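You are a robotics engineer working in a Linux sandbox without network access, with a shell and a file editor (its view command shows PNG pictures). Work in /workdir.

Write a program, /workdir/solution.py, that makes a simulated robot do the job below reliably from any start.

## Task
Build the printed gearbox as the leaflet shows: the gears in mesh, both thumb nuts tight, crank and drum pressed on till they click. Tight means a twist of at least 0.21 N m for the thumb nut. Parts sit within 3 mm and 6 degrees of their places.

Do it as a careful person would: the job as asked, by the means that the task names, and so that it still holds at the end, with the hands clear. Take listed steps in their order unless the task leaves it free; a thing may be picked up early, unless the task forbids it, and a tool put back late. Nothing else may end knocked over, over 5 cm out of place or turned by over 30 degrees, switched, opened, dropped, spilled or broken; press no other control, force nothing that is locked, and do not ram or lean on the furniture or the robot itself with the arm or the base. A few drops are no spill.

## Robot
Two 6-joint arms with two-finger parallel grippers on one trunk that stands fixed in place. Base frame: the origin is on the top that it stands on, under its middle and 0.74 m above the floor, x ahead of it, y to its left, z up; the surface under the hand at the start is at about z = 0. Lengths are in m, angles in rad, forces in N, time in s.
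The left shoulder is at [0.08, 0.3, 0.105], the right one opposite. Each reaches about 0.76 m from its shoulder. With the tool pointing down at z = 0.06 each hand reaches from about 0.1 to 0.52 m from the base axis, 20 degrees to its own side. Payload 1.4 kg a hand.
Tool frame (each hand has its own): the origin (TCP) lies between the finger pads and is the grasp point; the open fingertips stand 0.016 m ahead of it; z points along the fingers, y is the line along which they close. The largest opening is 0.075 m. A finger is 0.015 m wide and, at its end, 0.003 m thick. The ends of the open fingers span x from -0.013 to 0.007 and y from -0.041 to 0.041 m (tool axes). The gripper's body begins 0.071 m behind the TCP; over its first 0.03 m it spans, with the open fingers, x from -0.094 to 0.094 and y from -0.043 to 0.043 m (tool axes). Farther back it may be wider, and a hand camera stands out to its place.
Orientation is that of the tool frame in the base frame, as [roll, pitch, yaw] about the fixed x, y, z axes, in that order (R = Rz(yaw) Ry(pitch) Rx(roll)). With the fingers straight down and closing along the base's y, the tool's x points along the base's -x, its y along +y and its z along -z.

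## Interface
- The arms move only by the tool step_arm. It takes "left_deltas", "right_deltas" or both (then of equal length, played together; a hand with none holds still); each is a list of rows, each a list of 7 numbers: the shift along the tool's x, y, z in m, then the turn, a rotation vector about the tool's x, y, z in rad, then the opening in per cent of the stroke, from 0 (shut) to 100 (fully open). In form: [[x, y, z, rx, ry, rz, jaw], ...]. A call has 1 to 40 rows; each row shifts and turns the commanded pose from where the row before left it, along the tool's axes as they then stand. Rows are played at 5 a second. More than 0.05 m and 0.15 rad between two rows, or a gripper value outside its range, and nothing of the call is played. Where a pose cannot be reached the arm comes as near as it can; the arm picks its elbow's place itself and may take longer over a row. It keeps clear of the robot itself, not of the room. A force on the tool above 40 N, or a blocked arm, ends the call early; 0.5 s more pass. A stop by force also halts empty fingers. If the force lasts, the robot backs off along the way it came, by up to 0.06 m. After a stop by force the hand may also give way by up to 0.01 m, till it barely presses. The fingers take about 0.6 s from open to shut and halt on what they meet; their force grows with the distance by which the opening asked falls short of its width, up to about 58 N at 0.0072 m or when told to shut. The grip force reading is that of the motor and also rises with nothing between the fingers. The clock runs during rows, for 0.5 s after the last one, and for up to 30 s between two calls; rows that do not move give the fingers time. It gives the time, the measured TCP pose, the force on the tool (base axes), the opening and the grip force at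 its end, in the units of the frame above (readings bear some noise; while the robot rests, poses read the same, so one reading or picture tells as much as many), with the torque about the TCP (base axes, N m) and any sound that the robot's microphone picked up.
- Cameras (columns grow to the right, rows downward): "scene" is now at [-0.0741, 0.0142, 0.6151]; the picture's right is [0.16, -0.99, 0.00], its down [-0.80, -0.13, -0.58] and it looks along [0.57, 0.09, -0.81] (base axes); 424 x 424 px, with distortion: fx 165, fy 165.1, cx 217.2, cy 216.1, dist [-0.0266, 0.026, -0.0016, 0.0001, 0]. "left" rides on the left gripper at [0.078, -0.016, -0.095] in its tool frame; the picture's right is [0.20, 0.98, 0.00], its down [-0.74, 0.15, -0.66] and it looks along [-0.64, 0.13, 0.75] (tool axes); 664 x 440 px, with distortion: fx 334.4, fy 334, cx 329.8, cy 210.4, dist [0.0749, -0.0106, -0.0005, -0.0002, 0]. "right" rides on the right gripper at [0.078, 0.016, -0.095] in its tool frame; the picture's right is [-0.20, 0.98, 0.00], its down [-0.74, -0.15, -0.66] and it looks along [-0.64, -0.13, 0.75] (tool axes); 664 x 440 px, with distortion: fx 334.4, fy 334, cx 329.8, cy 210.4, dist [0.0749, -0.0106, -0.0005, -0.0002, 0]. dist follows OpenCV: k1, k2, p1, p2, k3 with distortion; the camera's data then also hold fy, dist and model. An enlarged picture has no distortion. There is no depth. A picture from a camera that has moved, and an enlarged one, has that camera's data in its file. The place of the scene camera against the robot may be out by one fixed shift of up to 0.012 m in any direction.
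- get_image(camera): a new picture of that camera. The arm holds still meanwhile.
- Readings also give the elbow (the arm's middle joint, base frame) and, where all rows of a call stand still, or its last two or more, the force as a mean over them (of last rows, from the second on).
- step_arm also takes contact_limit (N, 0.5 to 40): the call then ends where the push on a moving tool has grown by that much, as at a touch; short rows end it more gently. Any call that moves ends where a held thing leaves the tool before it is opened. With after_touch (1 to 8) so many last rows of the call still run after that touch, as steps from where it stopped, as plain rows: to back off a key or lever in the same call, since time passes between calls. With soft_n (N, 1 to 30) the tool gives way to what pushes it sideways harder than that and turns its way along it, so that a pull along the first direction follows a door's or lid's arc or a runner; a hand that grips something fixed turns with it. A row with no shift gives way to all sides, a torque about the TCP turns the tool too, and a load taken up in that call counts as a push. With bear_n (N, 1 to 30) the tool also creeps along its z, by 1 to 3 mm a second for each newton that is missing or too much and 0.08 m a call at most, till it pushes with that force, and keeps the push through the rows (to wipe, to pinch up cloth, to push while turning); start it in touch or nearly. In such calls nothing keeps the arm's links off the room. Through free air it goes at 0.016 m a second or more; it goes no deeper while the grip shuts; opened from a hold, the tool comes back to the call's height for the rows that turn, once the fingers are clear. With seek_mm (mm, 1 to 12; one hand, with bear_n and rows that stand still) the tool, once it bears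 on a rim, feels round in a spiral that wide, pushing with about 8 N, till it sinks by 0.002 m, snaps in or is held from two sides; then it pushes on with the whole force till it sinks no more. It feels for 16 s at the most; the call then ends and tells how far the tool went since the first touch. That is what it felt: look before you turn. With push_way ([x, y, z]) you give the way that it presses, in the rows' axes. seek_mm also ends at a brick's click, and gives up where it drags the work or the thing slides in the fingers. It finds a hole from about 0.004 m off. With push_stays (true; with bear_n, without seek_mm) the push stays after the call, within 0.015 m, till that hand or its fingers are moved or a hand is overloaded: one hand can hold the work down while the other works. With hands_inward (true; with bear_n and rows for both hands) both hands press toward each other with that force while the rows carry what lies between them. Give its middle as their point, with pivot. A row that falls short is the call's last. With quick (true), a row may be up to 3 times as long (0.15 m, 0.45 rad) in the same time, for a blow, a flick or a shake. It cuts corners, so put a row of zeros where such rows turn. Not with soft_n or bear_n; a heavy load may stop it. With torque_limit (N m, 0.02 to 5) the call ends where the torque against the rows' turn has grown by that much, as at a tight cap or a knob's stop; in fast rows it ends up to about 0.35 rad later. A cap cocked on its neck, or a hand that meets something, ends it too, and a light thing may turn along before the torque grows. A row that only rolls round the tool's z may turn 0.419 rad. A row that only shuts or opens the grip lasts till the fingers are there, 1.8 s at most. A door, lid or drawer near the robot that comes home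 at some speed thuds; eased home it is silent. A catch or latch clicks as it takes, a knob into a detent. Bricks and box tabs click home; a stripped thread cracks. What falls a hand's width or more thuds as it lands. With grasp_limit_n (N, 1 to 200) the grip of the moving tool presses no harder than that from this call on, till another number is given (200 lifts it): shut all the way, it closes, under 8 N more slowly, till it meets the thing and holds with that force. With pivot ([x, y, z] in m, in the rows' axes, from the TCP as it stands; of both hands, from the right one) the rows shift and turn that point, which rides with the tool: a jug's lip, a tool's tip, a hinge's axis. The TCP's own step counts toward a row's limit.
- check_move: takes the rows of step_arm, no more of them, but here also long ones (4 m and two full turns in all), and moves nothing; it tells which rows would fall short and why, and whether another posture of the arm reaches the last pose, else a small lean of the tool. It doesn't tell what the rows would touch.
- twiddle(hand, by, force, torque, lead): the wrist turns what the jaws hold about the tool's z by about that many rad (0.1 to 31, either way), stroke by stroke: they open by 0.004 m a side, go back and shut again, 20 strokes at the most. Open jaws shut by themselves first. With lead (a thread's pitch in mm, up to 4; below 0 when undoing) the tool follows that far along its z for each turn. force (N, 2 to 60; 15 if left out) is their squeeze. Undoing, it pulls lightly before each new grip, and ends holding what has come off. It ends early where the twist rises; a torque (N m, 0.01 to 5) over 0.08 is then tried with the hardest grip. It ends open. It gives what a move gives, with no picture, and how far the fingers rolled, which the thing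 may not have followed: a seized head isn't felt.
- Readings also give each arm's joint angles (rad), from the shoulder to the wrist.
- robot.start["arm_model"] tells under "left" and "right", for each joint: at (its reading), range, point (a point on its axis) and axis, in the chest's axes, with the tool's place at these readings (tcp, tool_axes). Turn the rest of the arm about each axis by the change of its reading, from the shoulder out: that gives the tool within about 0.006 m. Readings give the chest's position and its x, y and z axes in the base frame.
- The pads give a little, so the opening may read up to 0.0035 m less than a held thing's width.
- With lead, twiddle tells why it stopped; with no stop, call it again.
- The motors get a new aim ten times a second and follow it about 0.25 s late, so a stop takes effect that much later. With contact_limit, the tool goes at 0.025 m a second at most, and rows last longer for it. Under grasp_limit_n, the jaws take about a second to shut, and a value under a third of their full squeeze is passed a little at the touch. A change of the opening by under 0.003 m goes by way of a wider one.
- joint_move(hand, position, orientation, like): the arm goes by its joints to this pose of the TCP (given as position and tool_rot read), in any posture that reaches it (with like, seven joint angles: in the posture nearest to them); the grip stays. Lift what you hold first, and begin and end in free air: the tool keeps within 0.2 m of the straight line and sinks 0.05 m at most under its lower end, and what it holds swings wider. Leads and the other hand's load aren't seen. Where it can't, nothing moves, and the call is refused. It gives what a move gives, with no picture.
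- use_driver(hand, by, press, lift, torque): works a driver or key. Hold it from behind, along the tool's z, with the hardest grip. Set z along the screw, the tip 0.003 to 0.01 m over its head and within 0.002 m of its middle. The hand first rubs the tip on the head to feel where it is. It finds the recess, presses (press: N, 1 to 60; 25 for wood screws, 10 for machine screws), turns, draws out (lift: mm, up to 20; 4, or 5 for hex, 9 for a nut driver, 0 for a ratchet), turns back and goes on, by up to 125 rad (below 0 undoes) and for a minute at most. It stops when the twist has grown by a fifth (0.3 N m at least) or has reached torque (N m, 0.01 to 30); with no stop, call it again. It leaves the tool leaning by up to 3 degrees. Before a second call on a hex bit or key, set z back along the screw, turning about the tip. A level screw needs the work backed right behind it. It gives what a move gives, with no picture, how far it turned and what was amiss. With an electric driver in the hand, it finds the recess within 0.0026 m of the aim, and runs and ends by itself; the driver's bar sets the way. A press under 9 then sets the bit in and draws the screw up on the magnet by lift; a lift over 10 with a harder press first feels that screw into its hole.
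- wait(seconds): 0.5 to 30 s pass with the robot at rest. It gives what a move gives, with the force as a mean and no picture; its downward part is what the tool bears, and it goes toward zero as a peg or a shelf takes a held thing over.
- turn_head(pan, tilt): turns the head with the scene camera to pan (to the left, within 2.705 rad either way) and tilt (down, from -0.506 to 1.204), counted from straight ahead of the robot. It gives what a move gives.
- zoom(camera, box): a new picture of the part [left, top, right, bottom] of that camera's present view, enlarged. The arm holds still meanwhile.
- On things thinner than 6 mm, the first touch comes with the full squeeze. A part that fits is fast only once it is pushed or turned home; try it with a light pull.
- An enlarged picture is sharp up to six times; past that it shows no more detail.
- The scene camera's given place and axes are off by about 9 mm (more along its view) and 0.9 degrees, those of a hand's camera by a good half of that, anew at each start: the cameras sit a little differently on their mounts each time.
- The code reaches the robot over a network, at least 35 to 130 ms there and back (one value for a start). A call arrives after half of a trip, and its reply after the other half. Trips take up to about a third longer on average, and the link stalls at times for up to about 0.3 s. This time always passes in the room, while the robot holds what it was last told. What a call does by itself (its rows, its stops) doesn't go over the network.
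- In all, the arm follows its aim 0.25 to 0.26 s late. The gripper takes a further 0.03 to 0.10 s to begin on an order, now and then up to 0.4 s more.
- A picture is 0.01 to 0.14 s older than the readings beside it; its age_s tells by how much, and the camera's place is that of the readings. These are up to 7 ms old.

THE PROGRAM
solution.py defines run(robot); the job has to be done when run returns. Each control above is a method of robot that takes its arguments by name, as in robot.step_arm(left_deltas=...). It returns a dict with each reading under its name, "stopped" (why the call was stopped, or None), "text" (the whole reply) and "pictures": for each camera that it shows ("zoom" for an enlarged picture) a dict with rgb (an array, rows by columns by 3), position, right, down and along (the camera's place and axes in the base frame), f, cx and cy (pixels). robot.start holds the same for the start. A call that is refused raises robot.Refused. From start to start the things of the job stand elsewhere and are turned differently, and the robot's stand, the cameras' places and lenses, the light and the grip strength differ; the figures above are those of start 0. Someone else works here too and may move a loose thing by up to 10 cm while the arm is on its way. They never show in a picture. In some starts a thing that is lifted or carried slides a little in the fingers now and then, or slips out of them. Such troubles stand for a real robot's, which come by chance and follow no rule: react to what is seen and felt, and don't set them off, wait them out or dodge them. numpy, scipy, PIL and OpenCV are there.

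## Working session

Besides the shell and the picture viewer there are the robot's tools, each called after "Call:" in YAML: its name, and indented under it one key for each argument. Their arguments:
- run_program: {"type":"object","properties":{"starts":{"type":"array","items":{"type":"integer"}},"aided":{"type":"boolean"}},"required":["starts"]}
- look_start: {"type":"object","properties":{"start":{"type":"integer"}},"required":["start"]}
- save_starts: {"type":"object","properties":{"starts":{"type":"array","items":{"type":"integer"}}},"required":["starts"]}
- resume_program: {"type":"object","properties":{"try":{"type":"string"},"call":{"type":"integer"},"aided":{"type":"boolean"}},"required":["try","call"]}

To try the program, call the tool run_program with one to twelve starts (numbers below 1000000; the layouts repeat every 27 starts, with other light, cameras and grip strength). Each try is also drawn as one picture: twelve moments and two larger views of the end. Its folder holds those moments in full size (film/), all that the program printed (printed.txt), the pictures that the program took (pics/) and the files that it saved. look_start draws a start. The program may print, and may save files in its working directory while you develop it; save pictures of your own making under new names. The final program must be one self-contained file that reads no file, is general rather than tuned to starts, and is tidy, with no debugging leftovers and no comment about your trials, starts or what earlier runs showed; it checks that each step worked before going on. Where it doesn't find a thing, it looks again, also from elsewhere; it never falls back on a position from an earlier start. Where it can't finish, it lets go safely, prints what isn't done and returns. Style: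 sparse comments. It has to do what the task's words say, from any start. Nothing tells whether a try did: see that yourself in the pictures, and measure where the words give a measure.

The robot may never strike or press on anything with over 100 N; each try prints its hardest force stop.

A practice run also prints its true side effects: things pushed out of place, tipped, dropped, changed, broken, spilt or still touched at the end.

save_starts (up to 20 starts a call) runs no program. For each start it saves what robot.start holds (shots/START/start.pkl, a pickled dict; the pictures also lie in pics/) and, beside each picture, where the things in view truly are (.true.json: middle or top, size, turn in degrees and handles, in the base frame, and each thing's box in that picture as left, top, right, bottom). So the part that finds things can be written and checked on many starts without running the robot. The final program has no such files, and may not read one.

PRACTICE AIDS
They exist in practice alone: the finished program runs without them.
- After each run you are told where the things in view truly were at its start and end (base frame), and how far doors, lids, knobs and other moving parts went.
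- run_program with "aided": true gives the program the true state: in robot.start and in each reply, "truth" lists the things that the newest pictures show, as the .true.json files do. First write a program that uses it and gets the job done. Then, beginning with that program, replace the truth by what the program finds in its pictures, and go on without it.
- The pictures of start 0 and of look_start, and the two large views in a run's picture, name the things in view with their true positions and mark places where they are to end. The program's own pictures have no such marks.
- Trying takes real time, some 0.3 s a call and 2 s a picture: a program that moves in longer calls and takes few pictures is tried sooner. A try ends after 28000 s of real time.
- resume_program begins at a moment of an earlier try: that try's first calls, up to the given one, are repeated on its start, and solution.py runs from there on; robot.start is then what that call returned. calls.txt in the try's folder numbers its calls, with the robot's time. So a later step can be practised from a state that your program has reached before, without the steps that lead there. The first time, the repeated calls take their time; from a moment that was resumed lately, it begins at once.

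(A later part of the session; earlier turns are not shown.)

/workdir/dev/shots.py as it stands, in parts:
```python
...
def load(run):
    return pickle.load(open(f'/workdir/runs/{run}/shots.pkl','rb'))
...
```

```bash
cd /workdir && cut -c1-220 runs/028_start7/log.txt | sed 's/truth//g'
```

```text
[356 0s] STEP crank A left cost 1.42 tilt 0.00 (366.2 266.1 0.0 yaw -119.9 lean 0.0)
[357 0s]   travel left stops 3 lack 0.00
[359 486s]   sight crank score 0.86 share 0.85 moved [-13.9   8.3  -2.1] (352.3 274.3 -2.1 yaw -117.4 lean 0.9)  [357. 249.  15.] err [-10.1  14.5  -2.2] yaw -119.0 tilt 0
[361 488s]   sight crank score 0.90 share 0.93 moved [-0.6  0.1  0.4] (351.6 274.4 -1.6 yaw -117.5 lean 0.7)  [357. 249.  15.] err [-11.   14.6  -1.7] yaw -119.0 tilt 0
[362 490s]   grasp miss [ 0.1 -0.5  0.3]
[363 492s]   gap 19.80 of 22
[365 493s]   travel left stops 2 lack 0.00
[367 497s]   held crank share 0.66 n 96 support 0.36 moved [-0.5  0.4 -3.1  2.1 -1.2 -0.6] sd [0.2 0.1 0.2 0.1 0.1 0.2]  [320. 116.  93.] err [-1.  10.8  0.2] yaw 174.0 tilt 1
[368 497s]   base left sigma [0.4 0.4 0.5 1.8 1.8 1.3] share 0.65 support 0.44 n 200 miss [-0.   0.2 -0.1 -0.8 -1.6 -1.5]
[369 500s]   first [-0.4  0.9 17. ] [ 0.2  0.3 -0.2]
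[373 504s]   over [-0.4  1.  14.2] [ 0.2  0.  -0. ]
[375 505s] 9 [-1.1 -0.2  8.4] F [-1.7  1.3  0.1] gap 19.70  [319. 115.  79.] err [ 0.4 11.  -9.2] yaw 176.0 tilt 1  [332. 115.  40.] yaw 103.0 tilt 0
[377 507s] 6 [-1.   0.2  5.7] F [ 2.  -2.6  0.3] gap 19.70  [319. 115.  75.] err [ 0.4 11.  -5.2] yaw 176.0 tilt 0  [332. 115.  40.] yaw 103.0 tilt 0
[379 508s] 4 [-1.2  0.5  3.8] F [-2.3  1.4  1.3] gap 19.70  [319. 116.  74.] err [ 0.4 10.  -4.2] yaw 176.0 tilt 0  [332. 115.  40.] yaw 104.0 tilt 0
[380 510s]    < step_arm {} None heard: snap
[381 510s] 2 [-1.   0.5  2.7] F [ 3.  -1.1  8.4] gap 19.70  [319. 116.  73.] err [ 0.4 10.  -3.2] yaw 176.0 tilt 0  [332. 115.  40.] yaw 104.0 tilt 0
[383 511s] 0 [-1.3  0.2  2.3] F [ 5.1 -1.1 12.5] gap 19.70  [319. 116.  73.] err [ 0.4 10.  -3.2] yaw 176.0 tilt 0  [331. 115.  40.] yaw 103.0 tilt 0
[385 512s] -2 [-1.6  0.4  2. ] F [ 2.2 -2.1 14.3] gap 19.70  [319. 116.  73.] err [ 0.4 10.  -3.2] yaw 176.0 tilt 0  [331. 115.  40.] yaw 103.0 tilt 0
[387 514s] -4 [-1.4  1.3  1.5] F [ 2.5 -3.1 19.1] gap 19.70  [319. 116.  73.] err [ 0.4 10.  -3.2] yaw 176.0 tilt 0  [331. 115.  40.] yaw 103.0 tilt 0
[389 515s] -6 [-1.6  1.1  1. ] F [ 1.7 -1.2 21.9] gap 19.60  [319. 116.  73.] err [ 0.4 10.  -3.2] yaw 176.0 tilt 1  [331. 115.  40.] yaw 103.0 tilt 0
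[391 517s] -8 [-2.3  1.4  0.1] F [ 1.8 -0.6 23.4] gap 19.60  [319. 116.  73.] err [ 0.4 10.  -3.2] yaw 176.0 tilt 0  [331. 115.  40.] yaw 103.0 tilt 0
[393 518s] -10 [-3.1  1.8 -0.6] F [ 0.6  0.1 26.3] gap 19.80  [319. 116.  73.] err [ 0.4 10.  -3.2] yaw 176.0 tilt 0  [331. 115.  40.] yaw 103.0 tilt 0
[395 520s] -12 [-3.2  1.8 -1.6] F [ 1.3 -2.  28.3] gap 19.50  [319. 116.  73.] err [ 0.4 10.  -3.2] yaw 176.0 tilt 1  [331. 115.  40.] yaw 103.0 tilt 0
[397 521s] pull 0 [-1.   1.   2.6] F [-3.3  0.7  1.9] gap 19.50  [319. 116.  73.] err [ 0.4 10.  -3.2] yaw 175.0 tilt 0  [331. 115.  40.] yaw 103.0 tilt 0
[399 523s] pull 3 [-0.9  0.5  3. ] F [-3.2  2.1 -1.4] gap 19.50  [320. 116.  73.] err [-0.6 10.  -3.2] yaw 175.0 tilt 0  [332. 115.  40.] yaw 103.0 tilt 0
[401 524s] pull 6 [-0.6  0.2  6.2] F [-1.6  0.6  0.1] gap 19.50  [320. 116.  76.] err [-0.6 10.  -6.2] yaw 175.0 tilt 0  [332. 115.  43.] yaw 103.0 tilt 0
[403 526s] back [-0.9  0.6  2.1] F [ 2.1 -1.3 12.5] gap 19.50  [319. 116.  73.] err [ 0.4 10.  -3.2] yaw 175.0 tilt 0  [332. 115.  40.] yaw 103.0 tilt 0
[406 529s]  [319. 116.  73.] yaw 175.0 tilt 0
[406 529s] STEP winding drum D left cost 2.00 tilt 0.00 (364.8 372.5 0.0 yaw 2.3 lean 0.0)
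[407 529s]   travel left stops 2 lack 0.00
[409 533s]   sight winding drum score 0.72 share 0.95 moved [-18.9   8.1  -2.3] (346.0 380.5 -2.3 yaw 0.1 lean 0.9)  [363. 365.   9.] err [-16.9  15.4  -2.3] yaw 43.0 tilt 0
[411 534s]   sight winding drum score 0.95 share 0.95 moved [-0.5  1.5  1.3] (345.4 382.0 -0.9 yaw 0.2 lean 1.4)  [363. 365.   9.] err [-17.5  16.8  -0.9] yaw 43.0 tilt 0
[413 538s]   grasp miss [0.5 0.3 0.1]
[414 540s]   gap 37.90 of 40
[416 541s]   travel left stops 2 lack 0.00
[418 545s]   held winding drum share 0.96 n 184 support 0.68 moved [ 1.4  0.8 -0.8 -0.8  0.5 -0.2] sd [0.2 0.1 1.  0.1 0.1 0.1]  [334.   0.  90.] err [ 6.7 10.6 -2.1] yaw 99.0 tilt 1
[419 545s]   base left sigma [0.5 0.5 0.5 1.9 2.  1.4] share 0.79 support 0.49 n 214 miss [ 0.1 -0.1  0.   0.8  0.3 -1.3]
[420 548s]   first [-0.5 -0.1 16.6] [0.6 0.4 0.2]
[424 552s]   over [-0.1  0.4 14.3] [-0.1 -0.1 -0. ]
[426 553s] 9 [-0.4 -0.2 11. ] F [-3.   3.5  1.8] gap 37.90  [335.   1.  77.] err [  6.2  10.2 -13. ] yaw 101.0 tilt 0  [336.   1.  51.] yaw -107.0 tilt 2
[428 555s] 6 [-0.4 -0.2  7.3] F [-0.5  0.2  0.6] gap 37.90  [335.   1.  73.] err [ 6.2 10.2 -9. ] yaw 101.0 tilt 0  [336.   1.  51.] yaw -107.0 tilt 0
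[430 556s] 4 [-0.   1.   4.1] F [ 2.6 -3.3  0.9] gap 37.90  [336.   2.  69.] err [ 5.2  9.2 -5. ] yaw 101.0 tilt 0  [336.   1.  51.] yaw -107.0 tilt 0
[432 558s] 2 [-0.3  0.3  2.4] F [-0.8  1.4  1.8] gap 37.90  [336.   1.  68.] err [ 5.2 10.2 -4. ] yaw 101.0 tilt 0  [336.   1.  51.] yaw -107.0 tilt 0
[433 559s]    < step_arm {} None heard: snap
[434 559s] 0 [-0.3  0.2  1.8] F [0.9 0.4 3. ] gap 37.90  [335.   1.  67.] err [ 6.2 10.2 -3. ] yaw 101.0 tilt 0  [335.   1.  51.] yaw -107.0 tilt 0
[436 560s] -2 [-1.2 -0.3  0.8] F [-0.8  1.1  7.2] gap 37.90  [335.   1.  67.] err [ 6.2 10.2 -3. ] yaw 101.0 tilt 1  [335.   1.  51.] yaw -107.0 tilt 1
[438 562s] -4 [-1.2 -0.3  0.4] F [-0.6  3.3  8.6] gap 37.90  [335.   1.  67.] err [ 6.2 10.2 -3. ] yaw 101.0 tilt 1  [335.   1.  51.] yaw -107.0 tilt 1
[440 563s] -6 [-1.4 -0.1 -0. ] F [ 2.7 -0.3 17.7] gap 37.90  [335.   1.  67.] err [ 6.2 10.2 -3. ] yaw 101.0 tilt 1  [335.   1.  51.] yaw -107.0 tilt 1
[442 565s] -8 [-1.2 -0.2 -0.4] F [ 0.5  2.3 15.3] gap 37.90  [335.   1.  67.] err [ 6.2 10.2 -3. ] yaw 101.0 tilt 1  [335.   1.  51.] yaw -107.0 tilt 1
[444 566s] -10 [-1.5 -0.  -0.7] F [ 2.7  0.9 20.1] gap 37.90  [335.   1.  67.] err [ 6.2 10.2 -3. ] yaw 101.0 tilt 1  [335.   1.  51.] yaw -107.0 tilt 1
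[446 568s] -12 [-2.   0.5 -1.9] F [ 2.2  1.9 23.2] gap 37.90  [335.   1.  67.] err [ 6.2 10.2 -3. ] yaw 101.0 tilt 1  [335.   1.  51.] yaw -107.0 tilt 1
[448 569s] pull 0 [-0.7  0.1  1.5] F [-3.6  2.9  0.5] gap 37.90  [336.   1.  67.] err [ 5.2 10.2 -3. ] yaw 101.0 tilt 0  [336.   1.  51.] yaw -107.0 tilt 0
[450 571s] pull 3 [-0.6  0.2  3.3] F [-3.6  3.  -1.4] gap 37.90  [336.   1.  68.] err [ 5.2 10.2 -4. ] yaw 101.0 tilt 0  [336.   1.  52.] yaw -107.0 tilt 0
[452 572s] pull 6 [-0.1  0.4  5.5] F [-1.2  1.5 -2.3] gap 37.90  [336.   1.  71.] err [ 5.2 10.2 -7. ] yaw 101.0 tilt 0  [336.   1.  54.] yaw -107.0 tilt 0
[454 574s] back [-0.   0.7  1.7] F [ 0.9 -0.8  3.1] gap 37.90  [336.   1.  67.] err [ 5.2 10.2 -3. ] yaw 101.0 tilt 0  [336.   1.  51.] yaw -107.0 tilt 0
[457 577s]  [336.   1.  67.] yaw 101.0 tilt 0
[457 577s] real 272.62
```

```bash
cd /workdir
cut -c1-420 runs/023_start0/log.txt | tail -14; python3 - <<'EOF'
import pickle
r=pickle.load(open('/workdir/runs/028_start7/raw/381.pkl','rb')); print(r.keys()); print(r['text'][:600])
EOF
grep -h -e ' lower ' -e seated runs/021_start7/log.txt | cut -c1-170
```

```text
[0 0s] start [301.5 123.8  89.9] [-178.4    1.5  120.3] F [-2.3, 1.6, -0.3] gap 0.01
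[1 235s]    < step_arm {'bear_n': 8, 'seek_mm': 4} None the left tool went since the first touch: [0.0, 0.0002, 0.0]
[1 235s] seek [300.3 122.6  57.6] [-178.8    2.   119.7] F [-1.0, 1.0, 6.9] gap 0.01
[2 236s] still [300.3 122.6  57.6] [-178.8    2.   119.7] F [-1.1, 0.6, 7.4] gap 0.01
[3 238s] open [301.2 123.3  58.2] [-179.     2.   119.9] F [-0.1, 0.2, 0.2] gap 0.03
[4 241s] up [300.9 124.2  92.8] [-178.6    1.7  119.9] F [-0.8, -0.8, -0.9] gap 0.03
[5 242s] jm [300.5 124.1  93.1] [-178.6    1.5  119.8] F [-1.8, 1.8, -0.2] gap 0.03
[6 243s] still [300.7 124.3  93.2] [-178.6    1.6  119.9] F [-0.4, 0.4, -1.0] gap 0.03
[7 243s]    < get_image {'camera': 'left'} None taken
dict_keys(['stopped', 'text', '1.03 times; it has an f, cx and cy of its own', 'truth', 'pictures'])
1.03 times; it has an f, cx and cy of its own
[52 93s]   lower 23.00 [-1.7 -1.3 28.3] F [-0.2 -0.4 12.4]
[58 99s]   lower 23.00 [ 0.8  0.  24.6] F [0.8 2.6 1.3]
[59 101s]   lower 11.50 [ 0.4  0.7 12.2] F [ 0.2 -0.3  0.7]
[60 103s]   lower -1.50 [0.  0.3 0.2] F [-0.5 -1.2  5.4]
[63 106s]   seated long spacer share 0.85 off [ 0.1  0.3  1.5  0.5 -0.  -0.7] truth [336.   1.  23.] err [7.2 5.4 1. ] yaw -164.0 tilt 0
[82 131s]   lower 35.00 [ 0.3  0.6 33.6] F [-2.6 -4.7 -1.4]
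[83 132s]   lower 23.33 [ 0.3 -0.1 22.8] F [0.7 1.  0.6]
[84 134s]   lower 11.67 [ 0.4  0.5 12.4] F [ 0.6 -0.6  2.1]
[85 136s]   lower -1.50 [ 0.1  0.3 -1.2] F [-0.8 -0.3  4.2]
[88 139s]   seated short spacer share 0.83 off [ 0.2 -0.1  2.1  0.5 -0.  -0.1] truth [334.  39.  18.] err [8.4 4.1 0.5] yaw -175.0 tilt 0
[108 169s]   lower 23.00 [-0.  -1.  20.7] F [ 1.1 -1.2  0.5]
[109 171s]   lower 11.50 [ 0.5 -0.7 10.1] F [-0.3 -0.3  1.1]
[110 172s]   lower -1.50 [ 0.3 -0.5 -0.1] F [ 0.6 -3.3 10.7]
[113 175s]   seated input pinion share 0.77 off [ 0.2  0.4 36.3 -0.4 -0.1 -0.2] truth [332. 115.  40.] err [3.7 5.2 0.4] yaw 104.0 tilt 0
[128 193s]   lower 35.00 [-0.3  0.3 33.9] F [-0.3 -1.3  1.7]
[129 194s]   lower 23.33 [-0.3  0.2 22.4] F [-0.2  0.8  0.6]
[130 196s]   lower 11.67 [-0.4  0.3 11.3] F [-0.6  0.8  1. ]
[131 197s]   lower -1.50 [-0.9  0.8 -0.6] F [ 1.  -2.7  6.9]
[134 200s]   seated double gear share 0.76 off [-0.1 -0.2 -0.3  0.  -0.3 -0.9] truth [333.  77.  23.] err [3.6 6.7 0.8] yaw -94.0 tilt 0
[150 223s]   lower 24.00 [-0.5 -0.9 24.2] F [0.2 0.8 0.5]
[151 225s]   lower 12.00 [-0.9  0.  11.8] F [ 2.  -3.8  0.3]
[152 227s]   lower -1.50 [-1.1  0.4 -0.4] F [-1.7 -1.1  2.2]
[155 230s]   seated double gear share 0.79 off [ 0.2 -0.1 -1.2  0.4 -0.5 -1.3] truth [334.  39.  34.] err [4.6 5.5 0.8] yaw 94.0 tilt 0
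[178 261s]   lower 13.00 [ 0.6  0.5 13.8] F [1.1 5.7 0.7]
[179 263s]   lower -1.50 [ 0.7 -0.   0.6] F [1.6 3.6 6.3]
[182 265s]   seated short spacer share 0.85 off [ 0.1  0.   1.1  0.2 -0.5  0. ] truth [333.  77.  40.] err [3.5 7.  0.7] yaw 5.0 tilt 0
[202 293s]   lower 1.00 [-0.1 -0.   0.3] F [ 0.1 -0.6  1.1]
[203 294s]   lower -1.50 [-0.9 -0.6 -0.3] F [-2.3  0.6  2.6]
[206 296s]   seated output gear share 0.97 off [ 0.1  0.  18.4  0.6 -0.4 -0.4] truth [336.   1.  51.] err [5.1 5.5 0.5] yaw -107.0 tilt 0
[221 317s]   lower 47.00 [-1.5  1.  53.4] F [-1.  -0.6 24.2]
[227 322s]   lower 47.00 [-1.9  1.3 46.2] F [-0.4  1.4  1.2]
[228 324s]   lower 31.33 [-2.1  1.5 29.3] F [ 1.9 -0.4  1. ]
[229 326s]   lower 15.67 [-2.4  1.5 15.1] F [ 0.  -0.1  2.1]
[230 328s]   lower -1.50 [-3.8  1.7  0.8] F [ 0.4 -2.4 12.3]
[233 331s]   seated pillar share 0.15 off [-0.  -0.2  0.6 -0.3 -0.2  0.1] truth [313. 162.  29.] err [ 0.9  6.4 -0. ] yaw 112.0 tilt 0
[251 353s]   lower 35.00 [-0.7  0.3 34.7] F [ 0.5 -0.5  1.3]
[252 355s]   lower 23.33 [-0.9  1.1 23.8] F [-1.1 -0.1  1.4]
[253 356s]   lower 11.67 [-1.   0.9 12.4] F [-1.1  0.1  1. ]
[254 358s]   lower -1.50 [-1.7  0.3 -0. ] F [0.9 0.3 5.2]
[257 361s]   seated pillar share 0.26 off [-0.1 -0.4 -0.  -0.1  0.4  1.9] truth [347. 163.  29.] err [-2.9  9.6 -1.1] yaw 107.0 tilt 0
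[274 383s]   lower 35.00 [ 0.   0.  34.8] F [0.4 0.6 0.8]
[275 384s]   lower 23.33 [-0.3  0.7 23.4] F [ 0.5 -0.5  0.7]
[276 386s]   lower 11.67 [ 0.4  0.2 11.7] F [-0.7  0.3  0.8]
[277 388s]   lower -1.50 [0.1 0.  0.2] F [ 0.7  2.6 10.4]
[280 391s]   seated pillar share 0.33 off [ 0.1 -0.   0.4 -0.2 -0.2 -0.6] truth [320. -48.  29.] err [6.1 8.3 0.3] yaw -125.0 tilt 0
[295 411s]   lower 47.00 [ 0.4 -1.1 53.7] F [-0.7  0.8 15.6]
[301 417s]   lower 47.00 [-0.1 -0.1 54.4] F [-0.3  1.3 15.4]
[310 426s]   lower 47.00 [-0.   0.2 53.9] F [ 0.9  1.7 13.5]
[318 435s]   lower 47.00 [-0.   0.1 47.5] F [2.5 1.7 0.1]
[319 437s]   lower 31.33 [-0.   0.5 32.1] F [1.  1.9 0.6]
[320 439s]   lower 15.67 [ 0.3  0.5 15.7] F [0.8 0.1 1.3]
[321 441s]   lower -1.50 [ 0.4  0.8 -0.1] F [0.8 0.5 3.5]
[324 444s]   seated pillar share 0.38 off [ 0.1 -0.3  1.3 -0.3 -0.3  1.1] truth [355. -47.  29.] err [ 6.9 10.3 -0.2] yaw -50.0 tilt 0
```

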